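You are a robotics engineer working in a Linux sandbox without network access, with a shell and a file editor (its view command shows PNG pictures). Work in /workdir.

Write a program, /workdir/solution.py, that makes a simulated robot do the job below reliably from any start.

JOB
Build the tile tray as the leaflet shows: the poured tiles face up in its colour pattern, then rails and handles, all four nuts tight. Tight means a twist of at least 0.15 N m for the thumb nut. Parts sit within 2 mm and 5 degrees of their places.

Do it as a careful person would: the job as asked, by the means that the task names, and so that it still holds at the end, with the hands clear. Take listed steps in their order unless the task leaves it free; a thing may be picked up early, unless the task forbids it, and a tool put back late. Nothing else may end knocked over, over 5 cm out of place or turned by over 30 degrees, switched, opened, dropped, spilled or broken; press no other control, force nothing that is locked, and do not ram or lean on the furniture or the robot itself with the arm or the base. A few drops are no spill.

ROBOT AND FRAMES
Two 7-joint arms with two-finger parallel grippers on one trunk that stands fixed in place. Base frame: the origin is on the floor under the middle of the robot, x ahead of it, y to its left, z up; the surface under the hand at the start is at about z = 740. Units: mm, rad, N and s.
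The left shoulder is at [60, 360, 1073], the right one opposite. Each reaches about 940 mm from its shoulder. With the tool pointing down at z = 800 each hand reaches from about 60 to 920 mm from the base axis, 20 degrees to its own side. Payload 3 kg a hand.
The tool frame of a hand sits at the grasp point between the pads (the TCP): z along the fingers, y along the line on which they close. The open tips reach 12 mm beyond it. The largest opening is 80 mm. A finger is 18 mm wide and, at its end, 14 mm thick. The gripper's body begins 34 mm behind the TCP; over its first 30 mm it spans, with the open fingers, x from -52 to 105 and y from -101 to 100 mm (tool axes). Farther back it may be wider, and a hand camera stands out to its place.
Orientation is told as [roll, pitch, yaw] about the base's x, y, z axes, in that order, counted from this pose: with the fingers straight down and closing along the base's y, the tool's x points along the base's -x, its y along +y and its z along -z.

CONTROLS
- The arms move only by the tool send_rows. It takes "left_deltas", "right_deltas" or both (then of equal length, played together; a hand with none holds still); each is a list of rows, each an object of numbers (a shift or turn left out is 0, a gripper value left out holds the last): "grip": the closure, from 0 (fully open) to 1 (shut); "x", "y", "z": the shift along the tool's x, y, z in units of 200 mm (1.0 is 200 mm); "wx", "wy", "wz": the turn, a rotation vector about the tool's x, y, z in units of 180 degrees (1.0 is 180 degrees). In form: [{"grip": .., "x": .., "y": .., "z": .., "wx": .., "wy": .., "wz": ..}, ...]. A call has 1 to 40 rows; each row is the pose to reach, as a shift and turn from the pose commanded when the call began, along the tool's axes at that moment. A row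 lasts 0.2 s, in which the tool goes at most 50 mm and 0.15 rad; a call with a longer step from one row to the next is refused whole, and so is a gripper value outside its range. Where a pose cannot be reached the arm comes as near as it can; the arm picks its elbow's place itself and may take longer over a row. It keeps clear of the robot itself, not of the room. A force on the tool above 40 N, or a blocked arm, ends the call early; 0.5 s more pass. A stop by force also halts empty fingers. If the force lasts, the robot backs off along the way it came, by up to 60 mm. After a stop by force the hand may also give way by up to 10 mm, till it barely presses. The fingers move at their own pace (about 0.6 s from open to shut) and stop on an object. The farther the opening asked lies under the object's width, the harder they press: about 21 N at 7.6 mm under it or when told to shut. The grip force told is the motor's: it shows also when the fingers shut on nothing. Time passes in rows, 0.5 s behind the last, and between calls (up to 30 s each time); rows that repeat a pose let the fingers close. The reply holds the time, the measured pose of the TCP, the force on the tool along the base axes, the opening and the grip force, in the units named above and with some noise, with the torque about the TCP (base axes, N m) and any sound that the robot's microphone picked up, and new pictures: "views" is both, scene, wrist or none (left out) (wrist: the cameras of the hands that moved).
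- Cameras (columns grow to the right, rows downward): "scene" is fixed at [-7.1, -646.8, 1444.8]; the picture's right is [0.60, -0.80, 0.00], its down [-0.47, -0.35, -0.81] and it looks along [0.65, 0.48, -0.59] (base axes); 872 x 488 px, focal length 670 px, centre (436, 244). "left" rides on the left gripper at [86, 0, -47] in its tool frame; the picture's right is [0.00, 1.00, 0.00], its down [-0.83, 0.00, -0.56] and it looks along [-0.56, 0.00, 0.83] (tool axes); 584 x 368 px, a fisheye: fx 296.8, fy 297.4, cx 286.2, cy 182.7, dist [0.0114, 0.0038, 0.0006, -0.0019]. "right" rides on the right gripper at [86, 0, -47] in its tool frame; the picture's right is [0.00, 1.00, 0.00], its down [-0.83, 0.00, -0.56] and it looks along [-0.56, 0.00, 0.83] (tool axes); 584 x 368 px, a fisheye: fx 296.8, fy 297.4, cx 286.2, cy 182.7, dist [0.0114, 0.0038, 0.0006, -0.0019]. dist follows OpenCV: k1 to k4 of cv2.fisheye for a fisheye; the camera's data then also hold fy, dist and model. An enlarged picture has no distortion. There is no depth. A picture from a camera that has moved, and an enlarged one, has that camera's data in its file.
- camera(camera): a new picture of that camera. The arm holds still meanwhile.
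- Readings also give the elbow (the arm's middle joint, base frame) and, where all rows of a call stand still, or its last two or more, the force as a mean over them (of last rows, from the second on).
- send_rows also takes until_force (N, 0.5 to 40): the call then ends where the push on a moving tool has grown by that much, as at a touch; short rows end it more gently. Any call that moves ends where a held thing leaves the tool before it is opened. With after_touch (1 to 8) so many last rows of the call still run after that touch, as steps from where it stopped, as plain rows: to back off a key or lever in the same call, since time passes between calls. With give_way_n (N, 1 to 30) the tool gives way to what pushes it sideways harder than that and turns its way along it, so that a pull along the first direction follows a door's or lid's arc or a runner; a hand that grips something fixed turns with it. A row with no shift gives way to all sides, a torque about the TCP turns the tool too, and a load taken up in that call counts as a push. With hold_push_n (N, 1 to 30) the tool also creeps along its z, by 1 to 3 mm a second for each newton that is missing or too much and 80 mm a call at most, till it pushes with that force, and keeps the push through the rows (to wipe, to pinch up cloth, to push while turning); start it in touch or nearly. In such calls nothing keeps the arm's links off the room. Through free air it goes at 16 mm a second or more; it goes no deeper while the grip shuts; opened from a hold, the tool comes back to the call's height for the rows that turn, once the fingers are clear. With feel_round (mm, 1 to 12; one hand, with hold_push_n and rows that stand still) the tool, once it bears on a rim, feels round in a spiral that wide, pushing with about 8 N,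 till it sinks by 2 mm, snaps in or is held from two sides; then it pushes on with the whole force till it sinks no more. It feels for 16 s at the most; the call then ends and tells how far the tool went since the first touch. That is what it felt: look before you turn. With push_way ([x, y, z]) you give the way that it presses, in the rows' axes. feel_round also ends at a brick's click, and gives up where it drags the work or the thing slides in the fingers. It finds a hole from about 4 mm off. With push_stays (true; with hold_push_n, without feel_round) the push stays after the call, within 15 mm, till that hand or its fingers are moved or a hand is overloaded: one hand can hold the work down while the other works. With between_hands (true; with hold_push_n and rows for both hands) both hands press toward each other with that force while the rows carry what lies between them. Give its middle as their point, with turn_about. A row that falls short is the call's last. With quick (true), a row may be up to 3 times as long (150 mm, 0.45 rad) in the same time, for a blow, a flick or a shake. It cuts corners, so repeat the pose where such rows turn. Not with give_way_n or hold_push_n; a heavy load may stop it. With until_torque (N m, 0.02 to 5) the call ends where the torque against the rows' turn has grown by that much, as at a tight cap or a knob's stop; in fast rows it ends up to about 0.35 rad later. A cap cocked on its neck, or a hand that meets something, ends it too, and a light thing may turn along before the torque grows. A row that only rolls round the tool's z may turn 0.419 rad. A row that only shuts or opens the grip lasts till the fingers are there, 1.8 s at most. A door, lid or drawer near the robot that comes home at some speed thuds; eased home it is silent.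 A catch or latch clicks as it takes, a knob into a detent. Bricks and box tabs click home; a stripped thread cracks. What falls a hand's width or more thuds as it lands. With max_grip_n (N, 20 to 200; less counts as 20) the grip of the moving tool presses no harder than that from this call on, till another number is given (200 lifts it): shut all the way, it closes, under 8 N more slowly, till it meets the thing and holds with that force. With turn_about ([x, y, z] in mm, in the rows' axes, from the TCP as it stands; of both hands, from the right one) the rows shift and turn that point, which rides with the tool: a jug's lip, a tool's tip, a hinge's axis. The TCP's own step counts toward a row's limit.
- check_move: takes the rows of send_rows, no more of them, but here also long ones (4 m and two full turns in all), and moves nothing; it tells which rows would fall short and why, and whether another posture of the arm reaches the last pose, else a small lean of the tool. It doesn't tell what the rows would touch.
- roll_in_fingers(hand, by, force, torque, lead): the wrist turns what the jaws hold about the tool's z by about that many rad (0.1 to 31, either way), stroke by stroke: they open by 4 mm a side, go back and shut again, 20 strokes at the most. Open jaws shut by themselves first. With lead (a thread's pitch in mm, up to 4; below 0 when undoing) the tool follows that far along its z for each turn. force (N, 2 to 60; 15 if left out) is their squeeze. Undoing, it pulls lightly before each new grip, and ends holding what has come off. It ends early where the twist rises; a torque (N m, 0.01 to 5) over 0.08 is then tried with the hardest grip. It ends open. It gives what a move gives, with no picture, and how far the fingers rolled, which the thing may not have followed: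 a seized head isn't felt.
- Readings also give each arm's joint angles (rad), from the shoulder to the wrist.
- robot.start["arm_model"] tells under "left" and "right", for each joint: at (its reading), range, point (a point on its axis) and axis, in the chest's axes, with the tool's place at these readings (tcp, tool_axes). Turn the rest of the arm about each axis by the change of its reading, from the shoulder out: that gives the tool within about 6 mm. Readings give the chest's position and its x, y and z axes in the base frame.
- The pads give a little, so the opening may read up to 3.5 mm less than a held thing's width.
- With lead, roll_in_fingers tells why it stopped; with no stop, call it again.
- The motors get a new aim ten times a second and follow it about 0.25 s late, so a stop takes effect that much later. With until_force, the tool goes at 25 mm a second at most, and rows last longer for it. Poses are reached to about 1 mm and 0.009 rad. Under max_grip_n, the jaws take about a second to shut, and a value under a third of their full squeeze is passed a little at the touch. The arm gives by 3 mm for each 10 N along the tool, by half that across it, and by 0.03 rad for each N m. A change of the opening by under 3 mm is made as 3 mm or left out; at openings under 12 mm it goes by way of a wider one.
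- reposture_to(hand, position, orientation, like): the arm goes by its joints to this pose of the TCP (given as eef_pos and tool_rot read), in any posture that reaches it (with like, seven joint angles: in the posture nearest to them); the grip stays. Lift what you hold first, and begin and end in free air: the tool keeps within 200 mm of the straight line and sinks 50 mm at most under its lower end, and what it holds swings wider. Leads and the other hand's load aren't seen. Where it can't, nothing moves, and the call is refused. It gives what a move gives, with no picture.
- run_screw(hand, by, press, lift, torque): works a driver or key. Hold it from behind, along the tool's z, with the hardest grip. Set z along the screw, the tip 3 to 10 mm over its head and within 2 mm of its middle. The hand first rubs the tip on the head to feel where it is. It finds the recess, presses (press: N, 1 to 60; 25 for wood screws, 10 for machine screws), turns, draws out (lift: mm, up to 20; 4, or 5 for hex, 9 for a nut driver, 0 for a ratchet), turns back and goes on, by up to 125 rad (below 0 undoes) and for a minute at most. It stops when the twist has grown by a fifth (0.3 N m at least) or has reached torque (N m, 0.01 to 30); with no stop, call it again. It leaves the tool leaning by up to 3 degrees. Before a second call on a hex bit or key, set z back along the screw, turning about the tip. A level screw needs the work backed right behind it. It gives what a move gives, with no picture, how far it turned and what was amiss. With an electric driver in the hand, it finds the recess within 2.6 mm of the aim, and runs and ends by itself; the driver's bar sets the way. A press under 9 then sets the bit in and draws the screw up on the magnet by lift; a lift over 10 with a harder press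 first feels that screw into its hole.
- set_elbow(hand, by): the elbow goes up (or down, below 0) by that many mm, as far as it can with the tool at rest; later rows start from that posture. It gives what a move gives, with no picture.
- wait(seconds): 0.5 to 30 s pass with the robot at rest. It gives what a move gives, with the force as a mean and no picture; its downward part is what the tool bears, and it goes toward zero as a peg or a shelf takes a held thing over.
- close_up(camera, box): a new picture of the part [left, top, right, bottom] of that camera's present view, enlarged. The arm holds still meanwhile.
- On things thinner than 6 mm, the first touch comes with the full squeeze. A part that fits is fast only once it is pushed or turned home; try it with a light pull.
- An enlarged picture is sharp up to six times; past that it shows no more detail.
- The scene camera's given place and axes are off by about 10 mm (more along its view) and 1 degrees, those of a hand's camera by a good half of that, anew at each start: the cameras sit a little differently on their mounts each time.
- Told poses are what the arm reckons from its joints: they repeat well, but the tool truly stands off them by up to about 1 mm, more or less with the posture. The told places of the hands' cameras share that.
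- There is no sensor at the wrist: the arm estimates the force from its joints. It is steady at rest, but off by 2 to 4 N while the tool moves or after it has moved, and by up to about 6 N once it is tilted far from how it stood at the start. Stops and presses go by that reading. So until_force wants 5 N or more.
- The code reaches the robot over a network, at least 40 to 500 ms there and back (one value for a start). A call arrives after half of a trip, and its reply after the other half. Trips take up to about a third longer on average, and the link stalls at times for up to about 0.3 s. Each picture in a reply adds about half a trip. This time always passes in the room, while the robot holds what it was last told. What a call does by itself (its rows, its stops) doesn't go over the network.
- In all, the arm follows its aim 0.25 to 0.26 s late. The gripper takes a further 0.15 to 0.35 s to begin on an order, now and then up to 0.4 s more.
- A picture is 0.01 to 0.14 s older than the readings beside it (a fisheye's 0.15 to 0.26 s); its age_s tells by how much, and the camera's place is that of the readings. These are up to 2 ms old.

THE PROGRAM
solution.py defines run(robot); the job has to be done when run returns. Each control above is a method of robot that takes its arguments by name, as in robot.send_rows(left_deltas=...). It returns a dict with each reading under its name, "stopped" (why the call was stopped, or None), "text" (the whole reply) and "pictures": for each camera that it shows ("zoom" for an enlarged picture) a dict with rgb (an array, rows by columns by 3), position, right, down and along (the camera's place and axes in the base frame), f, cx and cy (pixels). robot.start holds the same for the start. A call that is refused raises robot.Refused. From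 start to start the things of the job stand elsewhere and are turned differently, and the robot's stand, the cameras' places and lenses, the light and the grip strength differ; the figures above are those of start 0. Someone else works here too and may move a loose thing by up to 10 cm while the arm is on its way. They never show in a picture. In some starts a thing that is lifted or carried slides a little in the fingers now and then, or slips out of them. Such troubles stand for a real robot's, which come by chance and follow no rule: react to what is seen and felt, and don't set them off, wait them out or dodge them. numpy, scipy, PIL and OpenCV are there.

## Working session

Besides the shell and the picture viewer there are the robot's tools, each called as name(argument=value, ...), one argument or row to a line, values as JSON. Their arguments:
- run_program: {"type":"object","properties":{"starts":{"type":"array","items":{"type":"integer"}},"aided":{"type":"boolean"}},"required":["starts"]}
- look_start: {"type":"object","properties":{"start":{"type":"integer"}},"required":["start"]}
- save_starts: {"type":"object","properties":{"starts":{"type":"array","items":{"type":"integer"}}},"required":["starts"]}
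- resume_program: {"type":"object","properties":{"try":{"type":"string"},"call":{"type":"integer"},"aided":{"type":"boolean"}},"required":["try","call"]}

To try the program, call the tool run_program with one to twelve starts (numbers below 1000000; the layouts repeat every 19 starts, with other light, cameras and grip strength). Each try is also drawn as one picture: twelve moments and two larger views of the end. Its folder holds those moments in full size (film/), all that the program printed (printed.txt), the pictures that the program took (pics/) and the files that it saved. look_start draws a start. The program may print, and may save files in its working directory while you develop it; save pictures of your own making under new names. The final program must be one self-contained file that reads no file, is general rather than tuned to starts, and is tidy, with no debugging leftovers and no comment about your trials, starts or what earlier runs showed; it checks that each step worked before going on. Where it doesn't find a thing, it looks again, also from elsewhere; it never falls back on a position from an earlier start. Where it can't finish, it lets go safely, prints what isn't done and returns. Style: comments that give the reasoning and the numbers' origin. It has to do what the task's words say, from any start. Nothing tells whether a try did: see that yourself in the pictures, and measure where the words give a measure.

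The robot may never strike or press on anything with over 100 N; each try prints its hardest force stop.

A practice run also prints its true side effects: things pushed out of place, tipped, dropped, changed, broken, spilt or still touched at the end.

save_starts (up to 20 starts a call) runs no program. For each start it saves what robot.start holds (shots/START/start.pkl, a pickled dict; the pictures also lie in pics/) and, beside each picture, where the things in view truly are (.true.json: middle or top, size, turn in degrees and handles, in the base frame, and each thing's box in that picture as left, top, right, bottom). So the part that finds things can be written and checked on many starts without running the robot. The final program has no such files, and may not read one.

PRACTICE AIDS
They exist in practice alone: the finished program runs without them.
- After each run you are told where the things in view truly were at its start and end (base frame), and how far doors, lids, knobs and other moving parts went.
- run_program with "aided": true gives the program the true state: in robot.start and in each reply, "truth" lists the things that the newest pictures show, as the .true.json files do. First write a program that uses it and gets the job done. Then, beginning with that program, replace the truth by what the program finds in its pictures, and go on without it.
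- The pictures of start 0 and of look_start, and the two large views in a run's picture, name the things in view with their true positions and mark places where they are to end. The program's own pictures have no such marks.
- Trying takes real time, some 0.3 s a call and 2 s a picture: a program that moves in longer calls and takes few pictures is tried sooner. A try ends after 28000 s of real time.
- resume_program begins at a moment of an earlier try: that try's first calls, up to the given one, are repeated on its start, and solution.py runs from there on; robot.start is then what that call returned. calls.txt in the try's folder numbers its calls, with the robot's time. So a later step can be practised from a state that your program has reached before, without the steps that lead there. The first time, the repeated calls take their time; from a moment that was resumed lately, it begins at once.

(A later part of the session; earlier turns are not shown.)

```bash
cd /workdir; cat src/g_job.py
```

```text
# ----------------------------------------------------------------------------
# The job
# ----------------------------------------------------------------------------

# Tool poses (x, y to the arm's own side, z, pitch) from which the two cameras see the whole table,
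# and further ones for when something isn't found.
SURVEY = ((700, 250, 1070, 0.1), (600, 430, 1070, 0.2), (470, 270, 1070, 0.25))
SEARCH = ((780, 480, 1000, 0.15), (600, 60, 1060, 0.35), (450, 500, 1000, 0.3), (420, 80, 1000, 0.3))
# Views of the tray for calibrating a camera: (swing, pitch, aside), as varied as the reach allows.
CALIBRATION = ((0.8, 0.05, 70), (0.1, 0.35, -100), (-0.1, 0.25, 100), (-0.8, 0.05, -70))

# The freedom of further fits, as in ON_TABLE.
# The pads centre a part, but a calibrated camera may see it up to 1 mm aside, and then its place as well.
PICKED = np.array([6, 1, 0.4, 0.004, 0.006, 0.008])    # in the fingers, and still on its ground
GRIPPED = np.array([0.3, 0.3, 0.3, 0, 0.004, 0.004])   # at PADS: they leave a held part little freedom,
SLID = np.array([0.4, 0.3, 6, 0, 0.08, 0.004])         # unless it slides down or pivots between them
OFFERED = np.array([2, 8, 2, 0, 0.01, 0.08])           # by the other hand, in which it may have pivoted
STUD = np.array([1, 1, 0, 0, 0, 0])
MOUNTED = np.array([5, 5, 4, 0.08, 0.08, 0.08])
PADS = frame((0, 0, 8))  # where the pads hold a part, in the tool's frame


def visible(kind, freedom):
    """A nut's outline hardly shows a turn, nor a bar's one about its length."""
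    return freedom * ((1, 1, 1, 0, 0, 0) if part_of(kind) == "nut" else (1, 1, 1, 0.1, 1, 1) if is_bar(kind) else 1)


def box(pose, length, width, height):
    """The corners of a box that stands on a pose."""
    return apply(pose, list(itertools.product((-length / 2, length / 2), (-width / 2, width / 2), (0, height))))


def displacement(kind, first, second):
    """How far a part's corners lie apart between two poses."""
    return float(np.linalg.norm(apply(first, CORNERS[kind]) - apply(second, CORNERS[kind]), axis=1).max())


def nearest(kind, pose, other):
    """Of a thing's symmetric poses the one that is turned most like another pose."""
    return max(symmetric(kind, pose), key=lambda pose: pose[:3, 0] @ other[:3, 0])


def hand_eye(tools, sightings, tray):
    """The camera's mount with which all sightings of the level tray agree best, and their
    misfit in units of a sighting's noise (0.3 mm, 1.2 mrad)."""
    def poses(values):
        return nudged(MOUNT, values[:6]), nudged(tray, np.array([*values[6:9], 0, 0, values[9]]))

    def misfits(values):
        mount, target = poses(values)
        errors = [inverse(target) @ tool @ mount @ sighting for tool, sighting in zip(tools, sightings)]
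        return np.array([values[8] / 0.4, *np.ravel([[e[:3, 3] / 0.3, turn_of(e[:3, :3]) / 0.0012] for e in errors])])

    result = least_squares(misfits, np.zeros(10), x_scale=[1, 1, 1, 0.01, 0.01, 0.01, 1, 1, 1, 0.01])
    return *poses(result.x), np.sqrt(np.mean(result.fun ** 2))


class Job:
    """The steps of the work."""

    def __init__(self, robot):
        readings = dict(robot.start)
        self.arms = [Arm(robot, readings, name) for name in ("left", "right")]
        self.table = Table()
        self.planner = Planner(self.table, self.arms)
        self.tight = set()       # the places of the nuts that have taken the full twist
        self.mended = Counter()  # how often each place's part has been corrected

    # -- getting about

    def park(self, arm):
        self.route(arm, arm.home)
        if arm.swing > 0.3:
            arm.straighten()

    def travel(self, arm, goal, gap=None):
        """Sends the other arm home, then this one to a pose."""
        for other in self.arms:
            if other is not arm and apart(other.aim, other.home) > 20:
                self.park(other)
        if arm.swing > 0.9:
            self.park(arm)
        self.route(arm, goal, gap)

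    def hover(self, arm, goal, gap=None):
        """Goes to a pose, or as much higher as the hand needs there."""
        points = apply(goal, hand_points(round(gap or arm.gap)))
        self.travel(arm, raised(goal, max(5 - self.table.relief(5).clearance(points), 0)), gap)

    def route(self, arm, goal, gap=None):
        """Up, across and down: as low as is safe, so that a slipping part doesn't fall far,
        and rather round the leaflet than over it."""
        relief = self.table.relief(12)
        if self.table.leaflet is None:  # the tallest thing could then be anywhere
            relief.fill(CORNERS["leaflet"][:, 2].max() + 15)
        elif apart(arm.aim, goal) > 40:  # someone may have put a part in the way since the last look
            relief.fill(HANDLE_HEIGHT)
        points = hand_points(round(max(arm.gap, gap or 0)))
        if arm.thing:
            points = np.vstack([points, apply(arm.held, Thing(arm.thing.kind, np.eye(4)).points)])
        middle = arm.pose_at((arm.coordinates(arm.aim) + arm.coordinates(goal)) / 2)
        options = []
        for detour in (0, 80, 160, 240):
            stations = [shifted(middle, (-detour, 0, 0)), goal] if detour else [goal]
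            # A part isn't carried out over the table's edge, where a slip would lose it.
            allowed = self.table.inside(stations[0][:3, 3]) > 40 if arm.thing else stations[0][0, 3] > 330
            if not detour or allowed and arm.reaches(stations[0]):
                poses = [arm.aim, *arm.path(arm.aim, stations, 15)]
                height = 10 + max(pose[2, 3] - relief.clearance(apply(pose, points)) for pose in poses)
                options.append((max(height, min(arm.aim[2, 3], goal[2, 3])) + detour / 4, height, stations))
        _, height, stations = min(options, key=lambda option: option[0])
        lifted = [raised(pose, max(height - pose[2, 3], 0)) for pose in (arm.aim, *stations)]
        # Each corner is given twice: the arm follows late and would cut it.
        first = [lifted[0]] * 2 if height > arm.aim[2, 3] + 1 else []
        last = [lifted[-1], goal] if height > goal[2, 3] + 1 else []
        # A handle that slips out at over 0.2 m/s would land on its side, and a rail or nut may too.
        gently = arm.thing and arm.thing.kind not in COLOURS
        arm.move(*first, *lifted[1:], *last, goal, step=25 if gently else 45, gap=gap)

    # -- looking

    def pictures(self, spots):
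        """Views of the table from both sides, with the fingers nearly shut to hide little."""
        views = []
        for arm in sorted(self.arms, key=lambda arm: -apart(arm.aim, arm.home)):
            for x, y, z, pitch in spots:
                self.travel(arm, upright((x, y * arm.side, z), 0, pitch), None if arm.thing else 14)
                views.append((arm, arm.look()))
        return views

    def find_ground(self, views):
        """Finds the table, the leaflet and the tray."""
        table = self.table
        table.find_outline(views)
        if table.outline is None:
            raise Mishap("the table wasn't found")
        table.leaflet = table.find_large(views, "leaflet") or table.leaflet
        table.tray = table.find_large(views, "tray") or table.tray
        if not (table.leaflet and table.tray):
            raise Mishap("the tray or the leaflet wasn't found")

    def calibrate(self, arm):
        """The cameras sit up to 10 mm and a degree off their told mounts; the tray serves as a target."""
        tools, sightings, tray = [], [], self.table.tray.pose
        for swing, pitch, aside in CALIBRATION:
            self.hover(arm, arm.vantage(tray[:3, 3] + UP * FLOOR, 290, swing, pitch, aside), 14)
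            view = arm.zoom(box(tray, 280, 230, STUD_TOP))
            pose, _ = fit(view, SHAPES["tray"], tray, spans=(16, 8))
            pose, support = fit(view, SHAPES["tray"], pose, freedom=FREE, spans=(6, 3, 1.5, 1))
            if support > 0.5:
                tools.append(view.tool)
                sightings.append(inverse(view.pose) @ pose)
        if len(tools) < 3:
            raise Mishap(f"the {arm.name} camera doesn't show the tray clearly")
        mount, tray, misfit = hand_eye(tools, sightings, level(*tray[:2, 3], TABLE_Z, yaw_of(tray)))
        note('calibrate', arm.name, len(tools), misfit, (inverse(MOUNT) @ mount)[:3, 3], tray[:3, 3])  # dbg
        if misfit > 3.5:
            raise Mishap(f"the views of the {arm.name} camera don't agree")
        arm.mount, self.table.tray.pose = mount, tray

    def get_bearings(self):
        """Surveys the table and calibrates both cameras; each further attempt looks from more sides."""
        for attempt in range(3):
            try:
                views = self.pictures(SURVEY + SEARCH[:2 * attempt])
                self.find_ground([view for _, view in views])
                for arm in reversed(self.arms):
                    self.calibrate(arm)
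                for arm, view in views:
                    view.pose = view.tool @ arm.mount
                tray = self.table.tray
                self.find_ground([view for _, view in views])
                self.table.tray = tray
                self.table.observe([view for _, view in views])
                return
            except Mishap as mishap:
                trouble = mishap
                note('bearings', mishap)  # dbg
        raise Unfinished(trouble)

    def survey(self, spots=SURVEY):
        """Looks over the whole table again."""
        table, views = self.table, [view for _, view in self.pictures(spots)]
        tray = table.find_large(views, "tray")
        if tray:  # once parts are in, only one of its two symmetric poses is the right one
            pose = nearest("tray", tray.pose, table.tray.pose)
            if displacement("tray", pose, table.tray.pose) > 4:
                note('tray moved', displacement("tray", pose, table.tray.pose))  # dbg
                table.tray.pose = pose
        table.observe(views)
        note('survey', tray is not None, dict(table.missing()))  # dbg

    def search(self, kind):
        """Looks for a kind of part from ever other sides: at the tray from close by, then all over the table."""
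        table, views = self.table, []
        for arm in self.arms:
            if table.missing()[kind]:
                for swing in (-0.7, 0.7):
                    self.hover(arm, arm.vantage(table.tray.pose[:3, 3], 270, swing, 0.35), 14)
                    views.append(arm.zoom(box(table.tray.pose, 420, 370, 0)))
                table.observe(views)
        if table.missing()[kind]:
            self.survey(SEARCH)
        if table.missing()[kind] and kind in COLOURS:
            table.discover(views, stacked=kind)

    def glance(self, arm):
        """Brings the parts under a hand up to date."""
        missing = self.table.missing()
        self.table.observe([arm.look()])
        if self.table.missing() - missing:
            raise Mishap(f"a part is no longer where it was: {dict(self.table.missing() - missing)}")

    def measure_tray(self, view, *others, without=None):
        """Refits the tray, with what is on it, in a close-up; `others` are bodies that aren't on the table."""
        table, tray = self.table, self.table.tray
        around = [*table.bodies(tray, *table.built), *others]
        start = level(*tray.pose[:2, 3], TABLE_Z, yaw_of(tray.pose))
        pose, support = fit(view, table.assembly(without), start, around, CLOSE, (4, 2, 1))
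        if support < 0.6:
            wider = fit(view, table.assembly(without), start, around, CLOSE, (16, 8, 4, 2, 1))
            pose, support = max((pose, support), wider, key=lambda result: result[1])
        note('  tray', support, pose[:3, 3], np.degrees(yaw_of(pose)), 'moved', displacement("tray", pose, tray.pose))  # dbg
        if support < 0.36:
            raise Mishap("the tray isn't where it was")
        tray.pose = pose

    def measure_stud(self, view, *others):
        """The parts on the tray have up to 0.8 mm of play: the stud nearest to the camera has the last word."""
        tray = self.table.tray
        stud = min((tray.pose @ stud for stud in STUDS), key=lambda stud: np.linalg.norm(stud[:3, 3] - view.eye))
        around = [(SHAPES["tray"][:-8], tray.pose), *self.table.bodies(tray), *others]
        pose, support = fit(view, stud_shape(), stud, around, STUD, (1.5, 1, 0.7))
        note('  stud', support, (pose - stud)[:2, 3])  # dbg
        if support > 0.6:
            tray.pose = shifted(tray.pose, (pose - stud)[:3, 3])

    def measure_held(self, arm, view):
        """Refits the part in the fingers."""
        kind, before, around = arm.thing.kind, arm.held, self.table.bodies()
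        shape = [solid.moved(inverse(PADS) @ before) for solid in SHAPES[kind]]
        _, staying = fit(view, shape, view.tool @ PADS, around, visible(kind, GRIPPED), (1.5, 1))
        pads, sliding = fit(view, shape, view.tool @ PADS, around, visible(kind, SLID), (7, 3, 1.5, 1))
        note('  held', staying, sliding, *dpose(view.tool @ PADS, pads))  # dbg
        if max(staying, sliding) < 0.25 and kind != "nut":  # a nut's edges may be too faint
            raise Mishap("the part doesn't show in the fingers")
        # More freedom alone finds up to 0.14 more of the edges; after a slide it finds 0.4 more.
        if sliding > staying + 0.15:
            arm.held = inverse(view.tool) @ pads @ inverse(PADS) @ before

    # -- handling parts

    def close_on(self, arm, tool, opening, width, above=UP):
        """Comes down round a thing and shuts the fingers."""
        arm.set_gap(opening)
        arm.move(shifted(tool, 20 * above), step=30)
        self.planner.trying = tool
        if arm.feel(tool, 8, 9) and (arm.pose - tool)[:3, 3] @ above > 2:
            raise Mishap("the fingers met something on their way down")
        gripped_at = arm.pose
        arm.set_gap(0)
        if not arm.holds(width):
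            raise Mishap(f"the fingers shut to {arm.gap} mm on a thing {width} mm wide")
        return gripped_at

    def side_view(self, kind, pose):
        """A close-up of a part's surroundings, from another side than those that have failed,
        and of a bar across its length, where a raised end shows."""
        spot, options = pose[:3, 3] + UP * (130 if is_bar(kind) else 85), []
        for arm, each, swing in itertools.product(self.arms, symmetric(kind, pose), (0, 0.5, -0.5)):
            short = max(15 - arm.spare_reach(spot), 0)  # of a spot at the end of its reach, the hand stays back
            tool = upright(spot + 1.2 * short * unit(arm.shoulder - spot), yaw_of(each) + np.pi / 2 + swing)
            options.append((self.planner.effort(arm, tool) + 2 * abs(swing) + short / 15, arm, tool))
        _, arm, tool = min(options, key=lambda option: option[0])
        self.planner.trying = tool
        self.hover(arm, tool, OPEN)
        return arm.zoom(box(pose, *(CORNERS[kind].max(0) * (2, 2, 1) + (90, 90, 0))))

    def approach(self, arm, thing, tool):
        """Hovers over a tool pose at a loose part and measures the part from close by."""
< truncated lines 283-470 >
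...ge(3):
            _, seat = self.planner.seat(arm, arm.held, place, table.relief(2), leeway=3)
            if seat is None:
                raise Mishap("the part can't be mounted as it is held")
            way, tool = inverse(table.tray.pose) @ seat, seat @ inverse(arm.held)
            outward = unit(seat[:3, 3] - apply(table.tray.pose, UP * place.z))
            self.planner.trying = tool
            height = 36 if place.kind in COLOURS else handling.entry + 14  # clear of the studs
            self.hover(arm, shifted(tool, outward * 35 * is_bar(place.kind) + UP * height))
            size = (200, 150) if is_bar(place.kind) else (110, 110)
            view = arm.zoom(np.vstack([box(level(*tool[:2, 3], seat[2, 3], yaw_of(seat)), *size, 0),
                                       apply(arm.pose @ arm.held, CORNERS[place.kind])]))
            before = arm.held
            self.measure_held(arm, view)
            held = SHAPES[place.kind], view.tool @ arm.held
            self.measure_tray(view, held)
            if place.kind not in COLOURS:
                self.measure_stud(view, held)
            if displacement(place.kind, before, arm.held) < 2.2 and apart(table.tray.pose @ way, seat) < 6:
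                break
        return table.tray.pose @ way @ inverse(arm.held)

    def lower(self, arm, place, tool):
        """Lowers a tile or a bar by feel till it may be let go; tells whether it got there."""
        handling, held = HANDLING[place.kind], arm.held
        drop = min(self.planner.drop(self.table.relief(2), place.kind, tool), handling.drop)
        arm.move(*(raised(tool, handling.entry + extra) for extra in (10, 10, 5)), step=20)
        # A bar's end that misses its stud hardly pushes back: it tips in the fingers, which only a picture shows.
        for height in sorted({max(handling.entry - 12, drop), drop}, reverse=True):
            arm.feel(raised(tool, height), 5, 7)
            note('  lowered', height, *dpose(raised(tool, height), arm.pose, True))  # dbg
            # A bar that has sunk a little in the fingers arrives early.
            if arm.pose[2, 3] > tool[2, 3] + height + (4.5 if is_bar(place.kind) and height == drop else 2):
                return False
            # Each move lands with a new small error: a tile that hangs off centre gets another try.
            for _ in range(3 * (place.kind in COLOURS)):
                if apart(arm.pose, tool) < 0.6:
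                    break
                arm.move(raised(tool, height + 3), raised(tool, height), step=3)
                note('  again', *dpose(raised(tool, height), arm.pose, True))  # dbg
            # Over the tray a bar's ends are measured to 4 mm; one that misses its stud is left 12 mm behind.
            self.measure_held(arm, self.held_view(arm))
            if displacement(place.kind, held, arm.held) > (7 if is_bar(place.kind) else 2.2):
                return False
        return True

    @staticmethod
    def start_nut(arm, tool):
        """Sets a nut on its stud. A centred one sinks 3 mm over the tip, one that misses under 1 mm."""
        top = raised(tool, HANDLING["nut"].entry)
        arm.move(raised(top, 3), step=10)
        arm.feel(raised(top, -8), 1, 5)
        note('  nut', *dpose(top, arm.pose, True))  # dbg
        return arm.pose[2, 3] < top[2, 3] - 2 and apart(arm.pose, top) < 1.3

    def tighten(self, arm, place):
        """Runs a nut down its 6 turns of thread (1 mm each) to a twist of 0.25 N m. The wrist feels
        a twist only to 0.1 N m, so a stop counts when a second try confirms it. Failing that, it goes
        on for 3 more turns: even the weakest grip slips on a seated nut only at over 0.2 N m."""
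        rolled, twisted = 0, False
        seated = TABLE_Z + place.z + HANDLING["nut"].tips + TIP  # the TCP's height on the seated nut
        for _ in range(16):
            reply = arm.call("roll_in_fingers", hand=arm.name, by=6 if twisted else 19, force=30, torque=0.25, lead=1.0)
            note('  rolled', reply.get('fingers rolled'), reply['stopped'], arm.pose[:3, 3], arm.wrist, arm.swing)  # dbg
            why = reply["stopped"] or ""
            if "nothing" in why:  # the nut has left the fingers
                break
            confirming, twisted = twisted, "twist" in why or "too hard" in why
            rolled += max(reply["fingers rolled"], 3 * twisted)
            # A twist at a stroke's end can run the wrist into its stop and swing the elbow down.
            if arm.at_stop or why and not twisted:
                arm.set_gap(NUT_WIDTH + 10)  # first, lest the nut be undone
                arm.unwind(8)
                arm.call("set_elbow", hand=arm.name, by=300)
            if rolled > 57 or confirming and twisted and reply["fingers rolled"] < 1.5:
                self.tight.add(place)
                break
            arm.forget_aim()
            if arm.aim[2, 3] > seated + 1.5:  # the strokes carry the hand up the nut, where it grips less
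                arm.move(raised(arm.aim, seated - arm.aim[2, 3]))
        arm.forget_aim()
        arm.set_gap(NUT_WIDTH + 12)

    def mount(self, grip, place):
        """Takes a part to its place."""
        arm = grip.arm
        self.pick(grip)
        # Where a held nut sits along the pads is the least sure: further tries allow for that.
        for along in (0, 1.8, -1.8) if place.kind == "nut" else (0, 0):
            tool = self.line_up(arm, place) @ frame((along, 0, 0))
            if self.start_nut(arm, tool) if place.kind == "nut" else self.lower(arm, place, tool):
                break
            arm.move(raised(tool, HANDLING[place.kind].entry + 14), step=10)
        else:
            raise Mishap("the part won't go into its place")
        self.take_off(arm)
        self.table.built.append(place)
        if place.kind == "nut":
            self.tighten(arm, place)
        else:
            arm.set_gap(HANDLING[place.kind].width + 8)
        arm.move(raised(arm.aim, 25), step=25)

    # -- checking

    def inspect(self, place):
        """Looks at a mounted part; returns its pose, or None if it isn't there."""
        table, kind = self.table, place.kind
        seat = table.tray.pose @ place.pose
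        view = self.side_view(kind, seat)
        self.measure_tray(view, (SHAPES[kind], seat), without=place)
        seat, around = table.tray.pose @ place.pose, table.bodies(place)
        fits = [fit(view, SHAPES[kind], seat, around, visible(kind, MOUNTED * wide), spans)
                for wide, spans in ((1, (3, 1.5, 1)), (2, (16, 8, 4, 2, 1)))]
        pose, support = fits[int(fits[1][1] > fits[0][1] + 0.05)]
        likeness = table.sight(view, Thing(kind, pose), around)[1]
        note('  seated', support, likeness, displacement(kind, seat, pose), *dpose(seat, pose), fits[1][1])  # dbg
        # Seen from outside, a rail's dark side hardly stands out from the board's: a quarter of its edges show.
        return pose if support > (0.15 if likeness > 0.85 else 0.4) and likeness > 0.5 else None

    def is_seated(self, place, pose):
        """A seated tile's corners are measured up to 2.5 mm off their places, a bar's up to 4.5 mm.
        A tile that hangs on a ridge has a corner 6 mm up, and a bar on a stud's top 13 mm or more."""
        seat = self.table.tray.pose @ place.pose
        if pose is None:
            return False
        if place.kind == "nut":
            return apart(pose, seat) < 3 and (pose - seat)[2, 3] < 2.5
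        return displacement(place.kind, seat, pose) < (7.5 if is_bar(place.kind) else 3.8)

    def check(self, place):
        """Tells whether a mounted part is as it should be; if not, takes one step to mend that."""
        table, planner = self.table, self.planner
        pose = self.inspect(place)
        if not self.is_seated(place, pose):  # a second look, before good work is undone
            planner.failed.append(planner.trying)
            pose = self.inspect(place)
        if self.is_seated(place, pose) and (place.kind != "nut" or place in self.tight):
            return True
        self.mended[place] += 1
        print('mending', PLACES.index(place), place.kind)  # dbg
        seat, thing = table.tray.pose @ place.pose, Thing(place.kind, pose, on_top=True)
        if pose is not None and place.kind == "nut" and apart(pose, seat) < 3:
            if self.mended[place] > 4:
                raise Unfinished("a nut won't run down its stud")
            self.tight.discard(place)
            grip = planner.best_grip(thing, place)
            if grip is None:
                raise Mishap("the nut can't be gripped on its stud")
            self.travel(grip.arm, raised(grip.tool, 40))
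            self.close_on(grip.arm, grip.tool, grip.opening, NUT_WIDTH)
            self.tighten(grip.arm, place)
            grip.arm.move(raised(grip.arm.aim, 25), step=25)
            return False
        if pose is not None and self.may_nudge(place, pose):
            shift = (seat - pose)[:3, 3] * (1, 1, 0)
            if drag := planner.fingertip(thing, shift + 1.5 * unit(shift), table.relief(1, place)):
                self.hover(drag.arm, raised(drag.tool, 30))
                self.push(drag)
                return False
        table.built.remove(place)
        self.tight.discard(place)
        if pose is None:
            raise Mishap("the part isn't in its place")
        table.loose.append(thing)
        return False

    def may_nudge(self, place, pose):
        """Whether a tile lies so near to its pocket that it will fall in when slid toward it."""
        seat = self.table.tray.pose @ place.pose
        return (place.kind in COLOURS and self.mended[place] <= 4
                and displacement(place.kind, seat, nearest(place.kind, pose, seat)) < 14)

    # -- the order of work

    def advance(self, place):
        """One step toward filling a place; tells whether it is done."""
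        table, planner = self.table, self.planner
        if place in table.built:
            return self.check(place)
        things = [thing for thing in table.loose if thing.kind == place.kind]
        seat = table.tray.pose @ place.pose
        dropped_in = [thing for thing in things if self.may_nudge(place, thing.pose)
                      or self.is_seated(place, nearest(place.kind, thing.pose, seat))]
        on_tray = [thing for thing in table.loose if thing.on_top]
        fallen = [thing for thing in table.loose if thing.kind in FALLEN]
        open_places = [other for other in PLACES if other not in table.built]
        if dropped_in:
            table.loose.remove(dropped_in[0])
            table.built.append(place)
        elif on_tray:
            self.shift(planner.freeing_move(on_tray, planner.takers(place)))
        elif fallen:
            if grip := planner.best_grip(fallen[0]):
                (self.set_upright if is_bar(grip.thing.kind) else self.tumble)(grip)
            else:
                self.shift(planner.freeing_move(fallen[:1], self.arms))
        elif not things:
            self.search(place.kind)
            if not any(part_of(thing.kind) == place.kind for thing in table.loose):
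                raise Mishap(f"no {place.kind} part is to be seen")
        elif not planner.workable(open_places):
            self.slide_tray(open_places)
        elif grip := planner.mounting_grip(place):
            self.mount(grip, place)
        else:
            self.shift(planner.freeing_move(things, planner.takers(place)))
        return False

    def recover(self, afresh):
        """Frees the hands and looks at everything anew; `afresh`, it first forgets the loose parts."""
        for arm in self.arms:
            arm.call("wait", seconds=0.5)
            arm.forget_aim()
            if arm.at_stop:
                arm.unwind(2)
            if arm.thing and arm.holds(HANDLING[arm.thing.kind].width):
                arm.move(raised(arm.aim, 35), step=15)
                self.set_down(arm, self.arms)
                continue
            if arm.thing:
                self.take_off(arm)
            elif arm.readings[arm.name + "_grip_force"] > 5 and arm.gap > 3:
                arm.set_gap(arm.gap + 8)
            if arm.aim[2, 3] < TABLE_Z + 120:
                arm.move(raised(arm.aim, 60), step=20)
        if afresh:
            self.table.loose.clear()
        self.survey()
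        for kind in self.table.missing():  # a slipped part may lie on the tray, in the way of the next one
            self.search(kind)

    def fill(self, place):
        """Works on a place till its part has passed inspection."""
        note('=== PLACE', PLACES.index(place), place.kind)  # dbg
        trouble, mishaps = None, 0
        for _ in range(50):
            try:
                if trouble:
                    self.recover(afresh=mishaps % 5 == 0)  # so much trouble hints at a mistaken part
                    trouble = None
                self.planner.trying = None
                self.arms[0].robot.checkpoint(self)  # dbg
                if self.advance(place):
                    return
            except Mishap as mishap:
                if not isinstance(mishap, Misjudged):
                    trouble, mishaps = mishap, mishaps + 1
                print('mishap at', PLACES.index(place), place.kind, str(mishap)[:70])  # dbg
                note('!!! MISHAP', mishap)  # dbg
                if self.planner.trying is not None:
                    self.planner.failed.append(self.planner.trying)
                if mishaps > 12:
                    break
        raise Unfinished(trouble or "no way was found to bring the next part to its place")

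    def retire(self):
        """Lays down what is still held and takes both hands away."""
        for arm in self.arms:
            for _ in range(3):
                try:
                    if arm.thing:
                        self.set_down(arm, self.arms)
                    self.park(arm)
                    break
                except (Mishap, Unfinished) as trouble:
                    print(f"The {arm.name} hand couldn't be put away: {trouble}")
                    self.planner.failed.append(self.planner.trying if self.planner.trying is not None else arm.aim)


def run(robot):
    robot = Rec(robot)  # dbg
    job, places = Job(robot), list(PLACES)
    try:
        if not robot.restore(job):  # dbg
          job.get_bearings()
        places = places[max(len(job.table.built) - 1, 0) + robot.done:] if job.table.built else places  # dbg
        while places:
            robot.done = 0; robot.place = places[0]  # dbg
            job.fill(places[0])
            places.pop(0)
    except Exception as trouble:  # whatever the cause, the hands still have to be put away
        print(f"Not finished: {trouble}. Still to be mounted: {dict(Counter(place.kind for place in places))}")
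        isinstance(trouble, Unfinished) or __import__('traceback').print_exc(file=__import__('sys').stdout)  # dbg
    job.retire()
    robot.save()  # dbg
```

```bash
cd /workdir; sed -n 280,472p src/g_job.py
```

```text
    def approach(self, arm, thing, tool):
        """Hovers over a tool pose at a loose part and measures the part from close by."""
        table, before, kind = self.table, thing.pose, thing.kind
        # One view leaves the height of a part that lies on other things unsure by 8 mm.
        also = [self.side_view(kind, before)] if thing.on_top else []
        self.planner.trying = tool
        self.hover(arm, raised(tool, 110 if is_bar(kind) else 75), OPEN)
        self.glance(arm)
        if thing not in table.loose or apart(thing.pose, before) > 15:
            raise Mishap("the part has been moved")
        view = arm.zoom(thing.corners + (0 if is_bar(kind) else 0.4) * (thing.corners - thing.corners.mean(0)))
        if part_of(kind) == "rail" and not thing.on_top:
            thing.kind = rail_kind(view, thing, table.bodies(thing))
        found = table.confirm(view, thing, (9, 5) * thing.on_top + (3, 1.5, 1), CLOSE, also)
        note('  part', found, thing.pose[:3, 3], np.degrees(yaw_of(thing.pose)), 'moved', (thing.pose - before)[:3, 3])  # dbg
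        if not found:
            if thing.on_top:
                table.loose.remove(thing)
            thing.on_top = True  # it may lean on something: the next fit allows for that
            raise Mishap("the part doesn't show clearly from close by")
        if part_of(kind) == "nut" and not thing.on_top:
            thing.kind, thing.pose = nut_lie(view, thing)
        if thing.kind != kind:
            raise Misjudged("another face of the part is up")

    @staticmethod
    def held_view(arm):
        """A close-up of the part in the fingers."""
        return arm.zoom(box(arm.pose @ arm.held, *(CORNERS[arm.thing.kind].max(0) * (2, 2, 1) + (16, 16, 0))))

    def pick(self, grip):
        """Grips a loose part and lifts it. It is measured in the fingers before the lift, while its
        height is known, and again after it."""
        arm, thing, table = grip.arm, grip.thing, self.table
        width, way = HANDLING[thing.kind].width, inverse(grip.pose) @ grip.tool
        note('pick', thing.kind, arm.name, thing.pose[:3, 3], 'cost', grip.cost, 'lean', np.degrees(np.arccos(min(1, -way[2, 2]))), 'swing', arm.swing)  # dbg
        self.approach(arm, thing, grip.tool)
        pose = nearest(thing.kind, thing.pose, grip.pose)
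        tool = pose @ way
        opening = self.planner.opening(table.relief(1, thing), tool, width)
        if opening is None:
            raise Misjudged("there is no room for the fingers")
        arm.held = as_held(thing.kind, pose, self.close_on(arm, tool, opening, width))
        arm.thing = thing
        table.loose.remove(thing)
        table.in_hand.append(thing)
        if thing.kind in ("fallen handle", *TUMBLED):  # too few of their edges show between the fingers
            arm.move(raised(tool, 35), step=15)
            return
        view = self.held_view(arm)
        pose, support = fit(view, *thing.body, table.bodies(), visible(thing.kind, PICKED), (6, 3, 1.5, 1))
        note('  picked', support, *dpose(thing.pose, pose))  # dbg
        if support > 0.3:
            arm.held = inverse(view.tool) @ pose
        arm.move(raised(tool, 35), raised(tool, 35), step=15)
        self.measure_held(arm, self.held_view(arm))

    def push(self, drag):
        """Slides a part with the fingertips. Sunk 3.5 mm into its give, the arm presses with about 8 N."""
        arm = drag.arm
        self.planner.trying = drag.tool
        arm.set_gap(0)
        arm.move(raised(drag.tool, 10), step=30)
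        if not arm.feel(raised(drag.tool, -7), 2, 6) or abs((arm.pose - drag.tool)[2, 3]) > 7:
            raise Mishap("the fingertips didn't meet the part's top")
        pressed = raised(arm.aim, -3.5)
        stopped = arm.send([pressed, pressed, shifted(pressed, drag.shift)], 8, until_force=25)
        drag.thing.pose = shifted(drag.thing.pose, (arm.pose - pressed)[:3, 3] * (0.95, 0.95, 0))
        arm.forget_aim()
        arm.move(raised(arm.aim, 80), step=25)
        arm.set_gap(OPEN)
        if stopped:
            raise Mishap(stopped)

    def take_off(self, arm):
        """Books that a hand no longer carries its part; returns the part, posed where it was."""
        thing, arm.thing = arm.thing, None
        thing.pose = arm.pose @ arm.held
        self.table.in_hand.remove(thing)
        return thing

    def set_down(self, arm, takers, reserved=()):
        """Lays the held part on a free spot."""
        planner, table, thing = self.planner, self.table, arm.thing
        width = HANDLING[thing.kind].width
        for _ in range(3):
            thing.pose = arm.pose @ arm.held
            pose = planner.rest(arm, arm.held, planner.resting_poses(thing, takers, reserved), table.relief(2), width)
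            if pose is None:
                raise Unfinished("there is no free spot on the table")
            if apart(pose @ inverse(arm.held), arm.aim) < 30 and arm.aim[2, 3] > pose[2, 3] + 70:
                break
            self.travel(arm, raised(pose @ inverse(arm.held), 70))
            table.observe([arm.look()])
            if table.relief(12).clearance(Thing(thing.kind, pose).points) > -1:
                break
        note('set down', thing.kind, pose[:3, 3])  # dbg
        tool = planner.trying = pose @ inverse(arm.held)
        self.travel(arm, raised(tool, 20))
        arm.feel(raised(tool, -1), 6, 6)
        self.take_off(arm)
        arm.set_gap(width + 8)
        thing.pose, thing.on_top = level(*thing.pose[:2, 3], TABLE_Z, yaw_of(thing.pose)), False
        table.loose.append(thing)
        arm.move(raised(arm.aim, 30))

    def set_upright(self, grip):
        """Stands a fallen bar up. Near the table a hand can't lean by over 25 degrees to its side,
        so the other hand takes the bar over by its top, in the air."""
        giver, thing, (kind, _) = grip.arm, grip.thing, FALLEN[grip.thing.kind]
        taker, width = self.arms[giver is self.arms[0]], HANDLING[kind].width
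        self.pick(grip)
        giving, held, taking = self.planner.meeting(giver, taker)
        note('meeting', giver.name, giving[:3, 3], np.degrees(giver.coordinates(giving)[3:]))  # dbg
        self.planner.trying = giving
        self.travel(giver, giving)
        pose, leaving = giver.pose @ held, taker
        self.route(taker, taker.way_out(pose @ taking)[-1], width + 20)
        try:
            taker.move(*taker.way_out(pose @ taking)[:2], step=30)
            around = [*self.table.bodies(), (finger_shape(round(giver.gap)), giver.pose)]
            view = taker.zoom(apply(pose, CORNERS[kind]))
            seen, support = fit(view, SHAPES[kind], pose, around, OFFERED, (12, 6, 3, 1.5))
            note('  offered', support, *dpose(pose, seen))  # dbg
            pose = seen if support > 0.5 else pose
            taker.held = as_held(kind, pose, self.close_on(taker, pose @ taking, width + 20, width, pose[:3, 2]))
            thing.kind, taker.thing, giver.thing, leaving = kind, thing, None, giver
        finally:
            leaving.set_gap(width + 20)
            leaving.move(*leaving.way_out(leaving.aim), step=30)
        self.measure_held(taker, self.held_view(taker))
        self.set_down(taker, self.arms)

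    def tumble(self, grip):
        """Tips an upset nut onto its next face: let go with an edge just over the table, it falls the rest."""
        arm, thing = grip.arm, grip.thing
        self.pick(grip)
        middle = UP * CORNERS[thing.kind][:, 2].max() / 2
        arm.held = arm.held @ frame(middle, turn((0, TUMBLE, 0))) @ level(0, 0, -15)
        thing.kind = TUMBLED[thing.kind]
        self.set_down(arm, self.arms)

    def shift(self, move):
        """Carries out a Move or a Drag."""
        if move is None:
            raise Mishap("a part can't be gripped where it lies")
        if isinstance(move, Drag):
            note('drag', move.thing.kind, move.arm.name, move.thing.pose[:3, 3], move.shift, 'cost', move.cost)  # dbg
            before = move.thing.pose
            self.planner.dragged.append(shifted(before, move.shift))
            self.approach(move.arm, move.thing, move.tool)
            self.push(move._replace(tool=shifted(move.tool, (move.thing.pose - before)[:3, 3])))
            self.glance(move.arm)
        else:
            self.pick(move.grip)
            self.set_down(move.grip.arm, move.takers, move.reserved)

    def slide_tray(self, places):
        """One step toward a spot where the arms reach all of these places."""
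        table = self.table
        grip, goal, in_the_way = self.planner.tray_move(places)
        note('tray move', goal[:3, 3], np.degrees(yaw_of(goal)), [thing.kind for thing in in_the_way])  # dbg
        if in_the_way:
            reserved = [(SHAPES["tray"], pose) for pose in between(table.tray.pose, goal)]
            self.shift(self.planner.freeing_move(in_the_way, self.arms, reserved))
            return
        arm, way = grip.arm, inverse(grip.pose) @ grip.tool
        self.planner.trying = grip.tool
        self.travel(arm, raised(grip.tool, 130), OPEN)
        self.glance(arm)
        self.measure_tray(arm.zoom(box(table.tray.pose, 270, 220, STUD_TOP)))
        if any(swept(table.tray.pose, goal, thing.points) for thing in table.loose):
            return
        self.close_on(arm, table.tray.pose @ way, grip.opening, BAR_WIDTH + 1)
        blocked = arm.send([pose @ way for pose in between(table.tray.pose, goal)[1:]], 8, until_force=20)
        table.tray.pose = arm.pose @ inverse(way)
        arm.set_gap(grip.opening)
        arm.move(raised(arm.aim, 130), raised(arm.aim, 130), step=30)
        arm.set_gap(OPEN)
        self.measure_tray(arm.zoom(box(table.tray.pose, 290, 240, STUD_TOP)))
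        if blocked:
            raise Mishap(blocked)

    # -- mounting

    def line_up(self, arm, place):
        """Brings the held part to where one picture shows both it and its place; returns the
        tool's pose with the part seated. A bar would hide its studs, so it waits beside the tray."""
        table, handling = self.table, HANDLING[place.kind]
        for _ in range(3):
            _, seat = self.planner.seat(arm, arm.held, place, table.relief(2), leeway=3)
            if seat is None:
```

```bash
cd /workdir; grep -n "^## pick\|^##   lie\|^##   part\|MISHAP\|^## set down\|=== PLACE" runs/056_start343/trace.txt | awk -F: '$1>1210' | cut -c1-160 | head -120
```

```text
1215:## === PLACE 18 nut
1217:## pick nut right [ 811.24 -322.    740.  ] cost -0.02 lean 0.00 swing 0.27
1222:##   part True [ 812.32 -321.45  740.01] 3.04 moved [1.08 0.56 0.01]
1223:##   lie -0.92 3.28
1224:## !!! MISHAP another face of the part is up
1226:## pick upturned nut right [ 812.32 -321.45  740.01] cost -0.02 lean 42.40 swing 0.12
1230:##   part True [ 811.07 -321.25  740.  ] 4.16 moved [-1.25  0.2  -0.01]
1231:##   lie -0.32 1.17
1232:## !!! MISHAP another face of the part is up
1234:## pick fallen nut right [ 811.07 -321.25  740.  ] cost -0.02 lean 0.00 swing 0.26
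1238:##   part True [ 810.86 -321.48  740.  ] 16.00 moved [-0.21 -0.23 -0.  ]
1239:##   lie 0.12 1.71
1247:## set down fallen nut [ 820. -320.  740.]
1253:## pick fallen nut right [ 820.23 -320.15  740.  ] cost 0.78 lean 42.40 swing 0.14
1257:##   part True [ 820.59 -318.44  740.  ] 87.50 moved [0.35 1.7  0.  ]
1258:##   lie -0.05 0.76
1266:## set down nut [ 820. -320.  740.]
1272:## pick nut right [ 820.06 -320.25  740.  ] cost 0.05 lean 0.00 swing 0.60
1276:##   part True [ 815.88 -323.07  740.  ] 87.40 moved [-4.19 -2.82 -0.  ]
1277:##   lie 0.13 5.22
1278:## !!! MISHAP another face of the part is up
1280:## pick fallen nut right [ 815.88 -323.07  740.  ] cost 0.38 lean 42.40 swing 0.36
1284:##   part True [ 816.28 -325.04  740.  ] 93.26 moved [ 0.4  -1.97  0.  ]
1285:##   lie 0.05 2.45
1293:## set down nut [ 820. -340.  740.]
1299:## pick nut right [ 820.29 -339.81  740.  ] cost 0.04 lean 0.00 swing 0.58
1303:##   part True [ 820.13 -343.25  740.03] 90.43 moved [-0.16 -3.44  0.03]
1304:##   lie 0.12 0.12
1316:## !!! MISHAP test nut [ 692. -248.  818.]
1335:## pick nut right [ 735.31 -281.12  740.  ] cost -0.02 lean 0.00 swing 0.07
1340:##   part True [ 737.05 -278.82  740.  ] 0.02 moved [1.74 2.3  0.  ]
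1341:##   lie 0.04 0.64
1342:## !!! MISHAP another face of the part is up
1344:## pick fallen nut right [ 737.05 -278.82  740.  ] cost 0.00 lean 22.35 swing 0.14
1348:##   part True [ 735.63 -280.09  740.  ] -32.83 moved [-1.41 -1.27 -0.  ]
1349:##   lie 0.47 6.12
1357:## set down nut [ 720. -280.  740.]
1363:## pick nut right [ 719.95 -280.19  740.  ] cost -0.02 lean 0.00 swing 0.05
1367:##   part True [ 718.35 -279.68  740.01] -26.14 moved [-1.6   0.51  0.01]
1368:##   lie -0.77 2.62
1369:## !!! MISHAP another face of the part is up
1371:## pick upturned nut right [ 718.35 -279.68  740.01] cost -0.02 lean 42.40 swing 0.33
1375:##   part True [ 717.18 -278.74  740.  ] -25.72 moved [-1.16  0.94 -0.01]
1376:##   lie -0.20 0.99
1377:## !!! MISHAP another face of the part is up
1379:## pick fallen nut right [ 717.18 -278.74  740.  ] cost 0.31 lean 22.35 swing 0.32
1383:##   part True [ 718.3  -279.1   739.99] -12.33 moved [ 1.11 -0.36 -0.01]
1384:##   lie -0.56 2.06
1385:## !!! MISHAP another face of the part is up
1387:## pick upturned nut right [ 718.3  -279.1   739.99] cost -0.02 lean 42.40 swing 0.79
1391:##   part True [ 717.06 -278.93  739.98] -10.94 moved [-1.24  0.17 -0.01]
1392:##   lie -0.16 1.04
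1393:## !!! MISHAP another face of the part is up
1395:## pick fallen nut right [ 717.06 -278.93  739.98] cost -0.02 lean 22.35 swing 0.29
1399:##   part True [ 718.39 -279.92  739.98] -44.13 moved [ 1.33 -0.99  0.  ]
1400:##   lie -0.56 0.93
1401:## !!! MISHAP another face of the part is up
1403:## pick upturned nut right [ 718.39 -279.92  739.98] cost -0.02 lean 42.40 swing 0.81
1407:##   part True [ 717.54 -278.67  739.98] -41.54 moved [-0.85  1.24 -0.  ]
1408:##   lie -0.22 0.91
1409:## !!! MISHAP another face of the part is up
1411:## pick fallen nut right [ 717.54 -278.67  739.98] cost 0.50 lean 22.35 swing 0.29
1415:##   part True [ 719.48 -278.78  739.98] -2.83 moved [ 1.94 -0.1   0.  ]
1416:##   lie -0.56 1.86
1417:## !!! MISHAP another face of the part is up
1419:## pick upturned nut right [ 719.48 -278.78  739.98] cost -0.02 lean 42.40 swing 0.75
1423:##   part True [ 717.28 -278.66  739.97] -3.50 moved [-2.2   0.12 -0.01]
1424:##   lie -0.17 0.95
1425:## !!! MISHAP another face of the part is up
1427:## pick fallen nut right [ 717.28 -278.66  739.97] cost 0.10 lean 22.35 swing 0.27
1431:##   part True [ 718.32 -280.14  739.97] -36.65 moved [ 1.04 -1.49 -0.  ]
1432:##   lie -0.50 1.81
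1433:## !!! MISHAP another face of the part is up
1435:## pick upturned nut right [ 718.32 -280.14  739.97] cost -0.02 lean 42.40 swing 0.78
1439:##   part True [ 717.42 -278.47  739.97] -37.23 moved [-0.9   1.67 -0.  ]
1440:##   lie -0.23 0.66
1441:## !!! MISHAP another face of the part is up
1443:## pick fallen nut right [ 717.42 -278.47  739.97] cost 0.63 lean 22.35 swing 0.28
1447:##   part True [ 718.94 -278.66  739.97] 4.74 moved [ 1.52 -0.18  0.01]
1448:##   lie -0.46 1.92
1449:## !!! MISHAP another face of the part is up
1451:## pick upturned nut right [ 718.94 -278.66  739.97] cost -0.02 lean 42.40 swing 0.72
1455:##   part True [ 717.34 -278.34  739.97] 4.56 moved [-1.6   0.32 -0.  ]
1456:##   lie -0.24 0.77
1457:## !!! MISHAP another face of the part is up
1459:## pick fallen nut right [ 717.34 -278.34  739.97] cost 0.86 lean 22.35 swing 0.28
1463:##   part True [ 719.25 -277.98  739.98] 17.37 moved [1.91 0.35 0.01]
1464:##   lie -0.34 1.50
1472:## set down nut [ 700. -280.  740.]
1478:## pick nut right [ 699.6  -280.66  740.  ] cost -0.02 lean 0.00 swing 0.59
1482:##   part True [ 697.07 -285.58  740.01] 1.30 moved [-2.53 -4.92  0.01]
1483:##   lie 0.06 0.82
1484:## !!! MISHAP another face of the part is up
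1486:## pick fallen nut right [ 697.07 -285.58  740.01] cost 0.55 lean 22.35 swing 0.78
1490:##   part True [ 695.11 -285.26  739.96] -3.22 moved [-1.95  0.32 -0.05]
1491:##   lie 0.26 6.61
1502:## set down nut [ 680. -280.  740.]
1508:## pick nut right [ 679.86 -279.91  740.  ] cost -0.02 lean 0.00 swing 0.72
1512:##   part True [ 676.1  -280.85  740.01] 1.86 moved [-3.76 -0.95  0.01]
1513:##   lie 0.01 0.14
1528:## set down nut [ 580. -200.  740.]
1534:## pick nut left [ 579.98 -200.12  740.  ] cost 0.89 lean 0.00 swing 0.16
1539:##   part True [ 581.38 -199.94  740.03] 1.00 moved [1.4  0.18 0.03]
1540:##   lie 0.00 0.16
1588:## === PLACE 19 nut
1590:## pick nut left [579.79 -59.8  740.  ] cost 0.98 lean 28.65 swing 0.57
1594:##   part True [578.68 -59.19 740.  ] -6.57 moved [-1.12  0.61  0.  ]
1595:##   lie 0.04 0.25
1607:## !!! MISHAP test nut [575. -64. 802.]
1626:## pick nut left [577.24 -61.78 740.  ] cost 0.98 lean 28.65 swing 0.12
1631:##   part True [577.44 -61.13 740.  ] 0.56 moved [ 0.2   0.65 -0.  ]
1632:##   lie -0.04 0.23
1644:## set down nut [ 540. -140.  740.]
1650:## pick nut right [ 539.31 -140.13  740.  ] cost 0.40 lean 0.00 swing 0.05
1655:##   part True [ 539.13 -140.91  740.02] -150.45 moved [-0.18 -0.78  0.02]
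1656:##   lie 0.03 0.13
```

```bash
cd /workdir; grep -n "def nut_lie" -A48 src/*.py | cut -d- -f3- | cut -c1-160; grep -n "TUMBLE\|FALLEN\|fallen nut\|upturned" src/*.py | cut -c1-200; sed -n 1360,1392p runs/056_start343/trace.txt | cut -c1-150; cat dev/m3.py
```

```text
src/d_table.py:122:def nut_lie(view, thing):
    """A nut's kind and pose by the middle of its top: there an upturned one has its dark hole, and a
    fallen one flutes along its axis, with slopes over 0.0055 where a cap's shading stays under 0.004."""
    spots = np.mgrid[-7:7.1:0.25, -7:7.1:0.25, :1].T[0]
    radius = np.linalg.norm(spots, axis=-1)
    pixels = view.project(apply(thing.pose, spots + UP * CORNERS[thing.kind][:, 2].max()))
    light = np.log(view.colours(pixels)[..., 1] + DARK)
    dy, dx = np.gradient(ndimage.gaussian_filter(light, 1) - ndimage.gaussian_filter(light, 3))
    flutes = np.mean((dx + 1j * dy)[radius < 4.5] ** 2)  # squared, the slopes on both flanks add up
    note('  lie', np.median(light[radius < 2.5]) - np.percentile(light[abs(radius - 6) < 1], 25), 100 * abs(flutes) ** 0.5)  # dbg
    if np.median(light[radius < 2.5]) < np.percentile(light[abs(radius - 6) < 1], 25) - 0.35:
        return "upturned nut", thing.pose
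    if abs(flutes) > 0.0047 ** 2:
        return "fallen nut", thing.pose @ level(0, 0, 0, wrap(np.angle(flutes) / 2 + np.pi / 2, np.pi))
    return "nut", thing.pose


class Thing:
    """Something that lies level on the table, or else `on_top` of other things."""

    def __init__(self, kind, pose, on_top=False):
        self.kind, self.pose, self.on_top = kind, pose, on_top

    @property
    def body(self):
        return SHAPES[self.kind], self.pose

    @property
    def corners(self):
        return apply(self.pose, CORNERS[self.kind])

    @property
    def points(self):
        return np.vstack([self.corners, apply(self.pose, face_points(self.kind))])


class Relief:
    """The height of some bodies over each mm of the table, grown sideways by a margin."""

    LOW, SIZE = np.array([100, -1000]), np.array([1200, 2000])

    def __init__(self, bodies, margin):
        self.heights = np.full(self.SIZE, TABLE_Z, np.float32)
        for shape, pose in bodies:
            for solid in shape:
                corners = apply(pose, solid.corners)[:, :2]
                (x0, y0), (x1, y1) = self.cells(corners.min(0) - margin), self.cells(corners.max(0) + margin) + 1
                tops = solid.top(pose, np.mgrid[x0:x1, y0:y1].reshape(2, -1).T + self.LOW, margin)
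                patch = self.heights[x0:x1, y0:y1]
src/b_parts.py:91:# feet, and a fallen nut's cap faces along x.
src/b_parts.py:92:FALLEN = {
src/b_parts.py:95:    "fallen nut": ("nut", frame((-NUT_HEIGHT / 2, 0, 10.4), turn((0, np.pi / 2, 0)))),
src/b_parts.py:96:    "upturned nut": ("nut", frame((0, 0, NUT_HEIGHT), turn((0, np.pi, 0)))),
src/b_parts.py:98:SHAPES.update({fallen: [solid.moved(pose) for solid in SHAPES[kind]] for fallen, (kind, pose) in FALLEN.items()})
src/b_parts.py:103:    return FALLEN[kind][0] if kind in FALLEN else kind
src/d_table.py:29:    "fallen nut": (ringed(NUT_WIDTH - 2, 12, 12), []),
src/d_table.py:30:    "upturned nut": (ringed(NUT_HEIGHT - 1, 17, 17), []),
src/d_table.py:123:    """A nut's kind and pose by the middle of its top: there an upturned one has its dark hole, and a
src/d_table.py:133:        return "upturned nut", thing.pose
src/d_table.py:135:        return "fallen nut", thing.pose @ level(0, 0, 0, wrap(np.angle(flutes) / 2 + np.pi / 2, np.pi))
src/f_plan.py:22:    "fallen nut": Handling(20.8, 5.0, (0,), 1, None, None),
src/f_plan.py:23:    "upturned nut": Handling(20.8, 5.0, (0,), 12, None, None),
src/f_plan.py:30:TUMBLE = 1.2
src/f_plan.py:31:TUMBLED = {"upturned nut": "fallen nut", "fallen nut": "nut"}
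src/f_plan.py:67:    if kind in TUMBLED and for_mounting:  # the tips reach 3 mm past the nut's middle
src/f_plan.py:179:        kind, righting = FALLEN[giver.thing.kind]
src/f_plan.py:216:        if thing.kind in FALLEN:  # there has to be a grip that sets it upright
src/g_job.py:327:        if thing.kind in ("fallen handle", *TUMBLED):  # too few of their edges show between the fingers
src/g_job.py:390:        giver, thing, (kind, _) = grip.arm, grip.thing, FALLEN[grip.thing.kind]
src/g_job.py:419:        arm.held = arm.held @ frame(middle, turn((0, TUMBLE, 0))) @ level(0, 0, -15)
src/g_job.py:420:        thing.kind = TUMBLED[thing.kind]
src/g_job.py:655:        fallen = [thing for thing in table.loose if thing.kind in FALLEN]
897 send_rows right=1 (0.7) 1716.9 [712.6, -276.0, 760.7] [-0.002, 0.808, 2.618] [-2.3, 0.8, 1.2] 29.3 0.0
898 send_rows right=1 (0.4) 1717.7 [712.2, -276.6, 790.2] [-0.002, 0.807, 2.618] [-0.5, 0.5, -0.3] 29.3 0.2
## checkpoint 898 real 1806
## pick nut right [ 719.95 -280.19  740.  ] cost -0.02 lean 0.00 swing 0.05
899 send_rows right=25 (2.6) 1723.7 [719.9, -279.9, 831.9] [0.0, 0.002, -0.52] [-1.4, -0.7, 1.5] 80.2 0.0
900 camera camer=right (0.7)
901 close_up camer=right box=[254, 130, 318, 201] (0.7)
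##   part True [ 718.35 -279.68  740.01] -26.14 moved [-1.6   0.51  0.01]
##   lie -0.77 2.62
## !!! MISHAP another face of the part is up
## checkpoint 901 real 1810
## pick upturned nut right [ 718.35 -279.68  740.01] cost -0.02 lean 42.40 swing 0.33
902 send_rows right=18 (2.1) 1728.4 [718.0, -273.5, 831.1] [0.003, 0.74, 1.635] [-0.3, 0.9, 0.6] 80.2 0.1
903 camera camer=right (0.7)
904 close_up camer=right box=[259, 233, 319, 292] (0.7)
##   part True [ 717.18 -278.74  740.  ] -25.72 moved [-1.16  0.94 -0.01]
##   lie -0.20 0.99
## !!! MISHAP another face of the part is up
## checkpoint 904 real 1814
## pick fallen nut right [ 717.18 -278.74  740.  ] cost 0.31 lean 22.35 swing 0.32
905 send_rows right=12 (1.7) 1731.9 [720.0, -279.7, 835.9] [-0.002, -0.391, 2.838] [-1.2, 0.2, 0.6] 80.2 0.0
906 camera camer=right (0.8)
907 close_up camer=right box=[251, 81, 323, 160] (0.7)
##   part True [ 718.3  -279.1   739.99] -12.33 moved [ 1.11 -0.36 -0.01]
##   lie -0.56 2.06
## !!! MISHAP another face of the part is up
## checkpoint 907 real 1818
## pick upturned nut right [ 718.3  -279.1   739.99] cost -0.02 lean 42.40 swing 0.79
908 send_rows right=14 (1.7) 1735.9 [719.0, -272.9, 831.6] [-0.002, 0.742, 1.352] [-0.3, 0.2, 0.8] 80.2 0.0
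909 camera camer=right (0.7)
910 close_up camer=right box=[259, 231, 319, 291] (0.7)
##   part True [ 717.06 -278.93  739.98] -10.94 moved [-1.24  0.17 -0.01]
##   lie -0.16 1.04
from lib import *
ims=[]
for a in sys.argv[1:]:
    name,ns=a.split(':'); r=Replay(name,1)
    for n in map(int,ns.split(',')):
        im=cv2.imread(r.files[n]); k=340/max(im.shape[:2]); im=cv2.resize(im,None,fx=k,fy=k,interpolation=cv2.INTER_AREA); cv2.putText(im,str(n),(3,14),0,0.5,(255,255,255),1); ims.append(im)
mont(ims,4)
```

```bash
cd /workdir; dev/py dev/m3.py 056_start343:805,808,811,901,904,907,910,913
```

```text
(no output)
```

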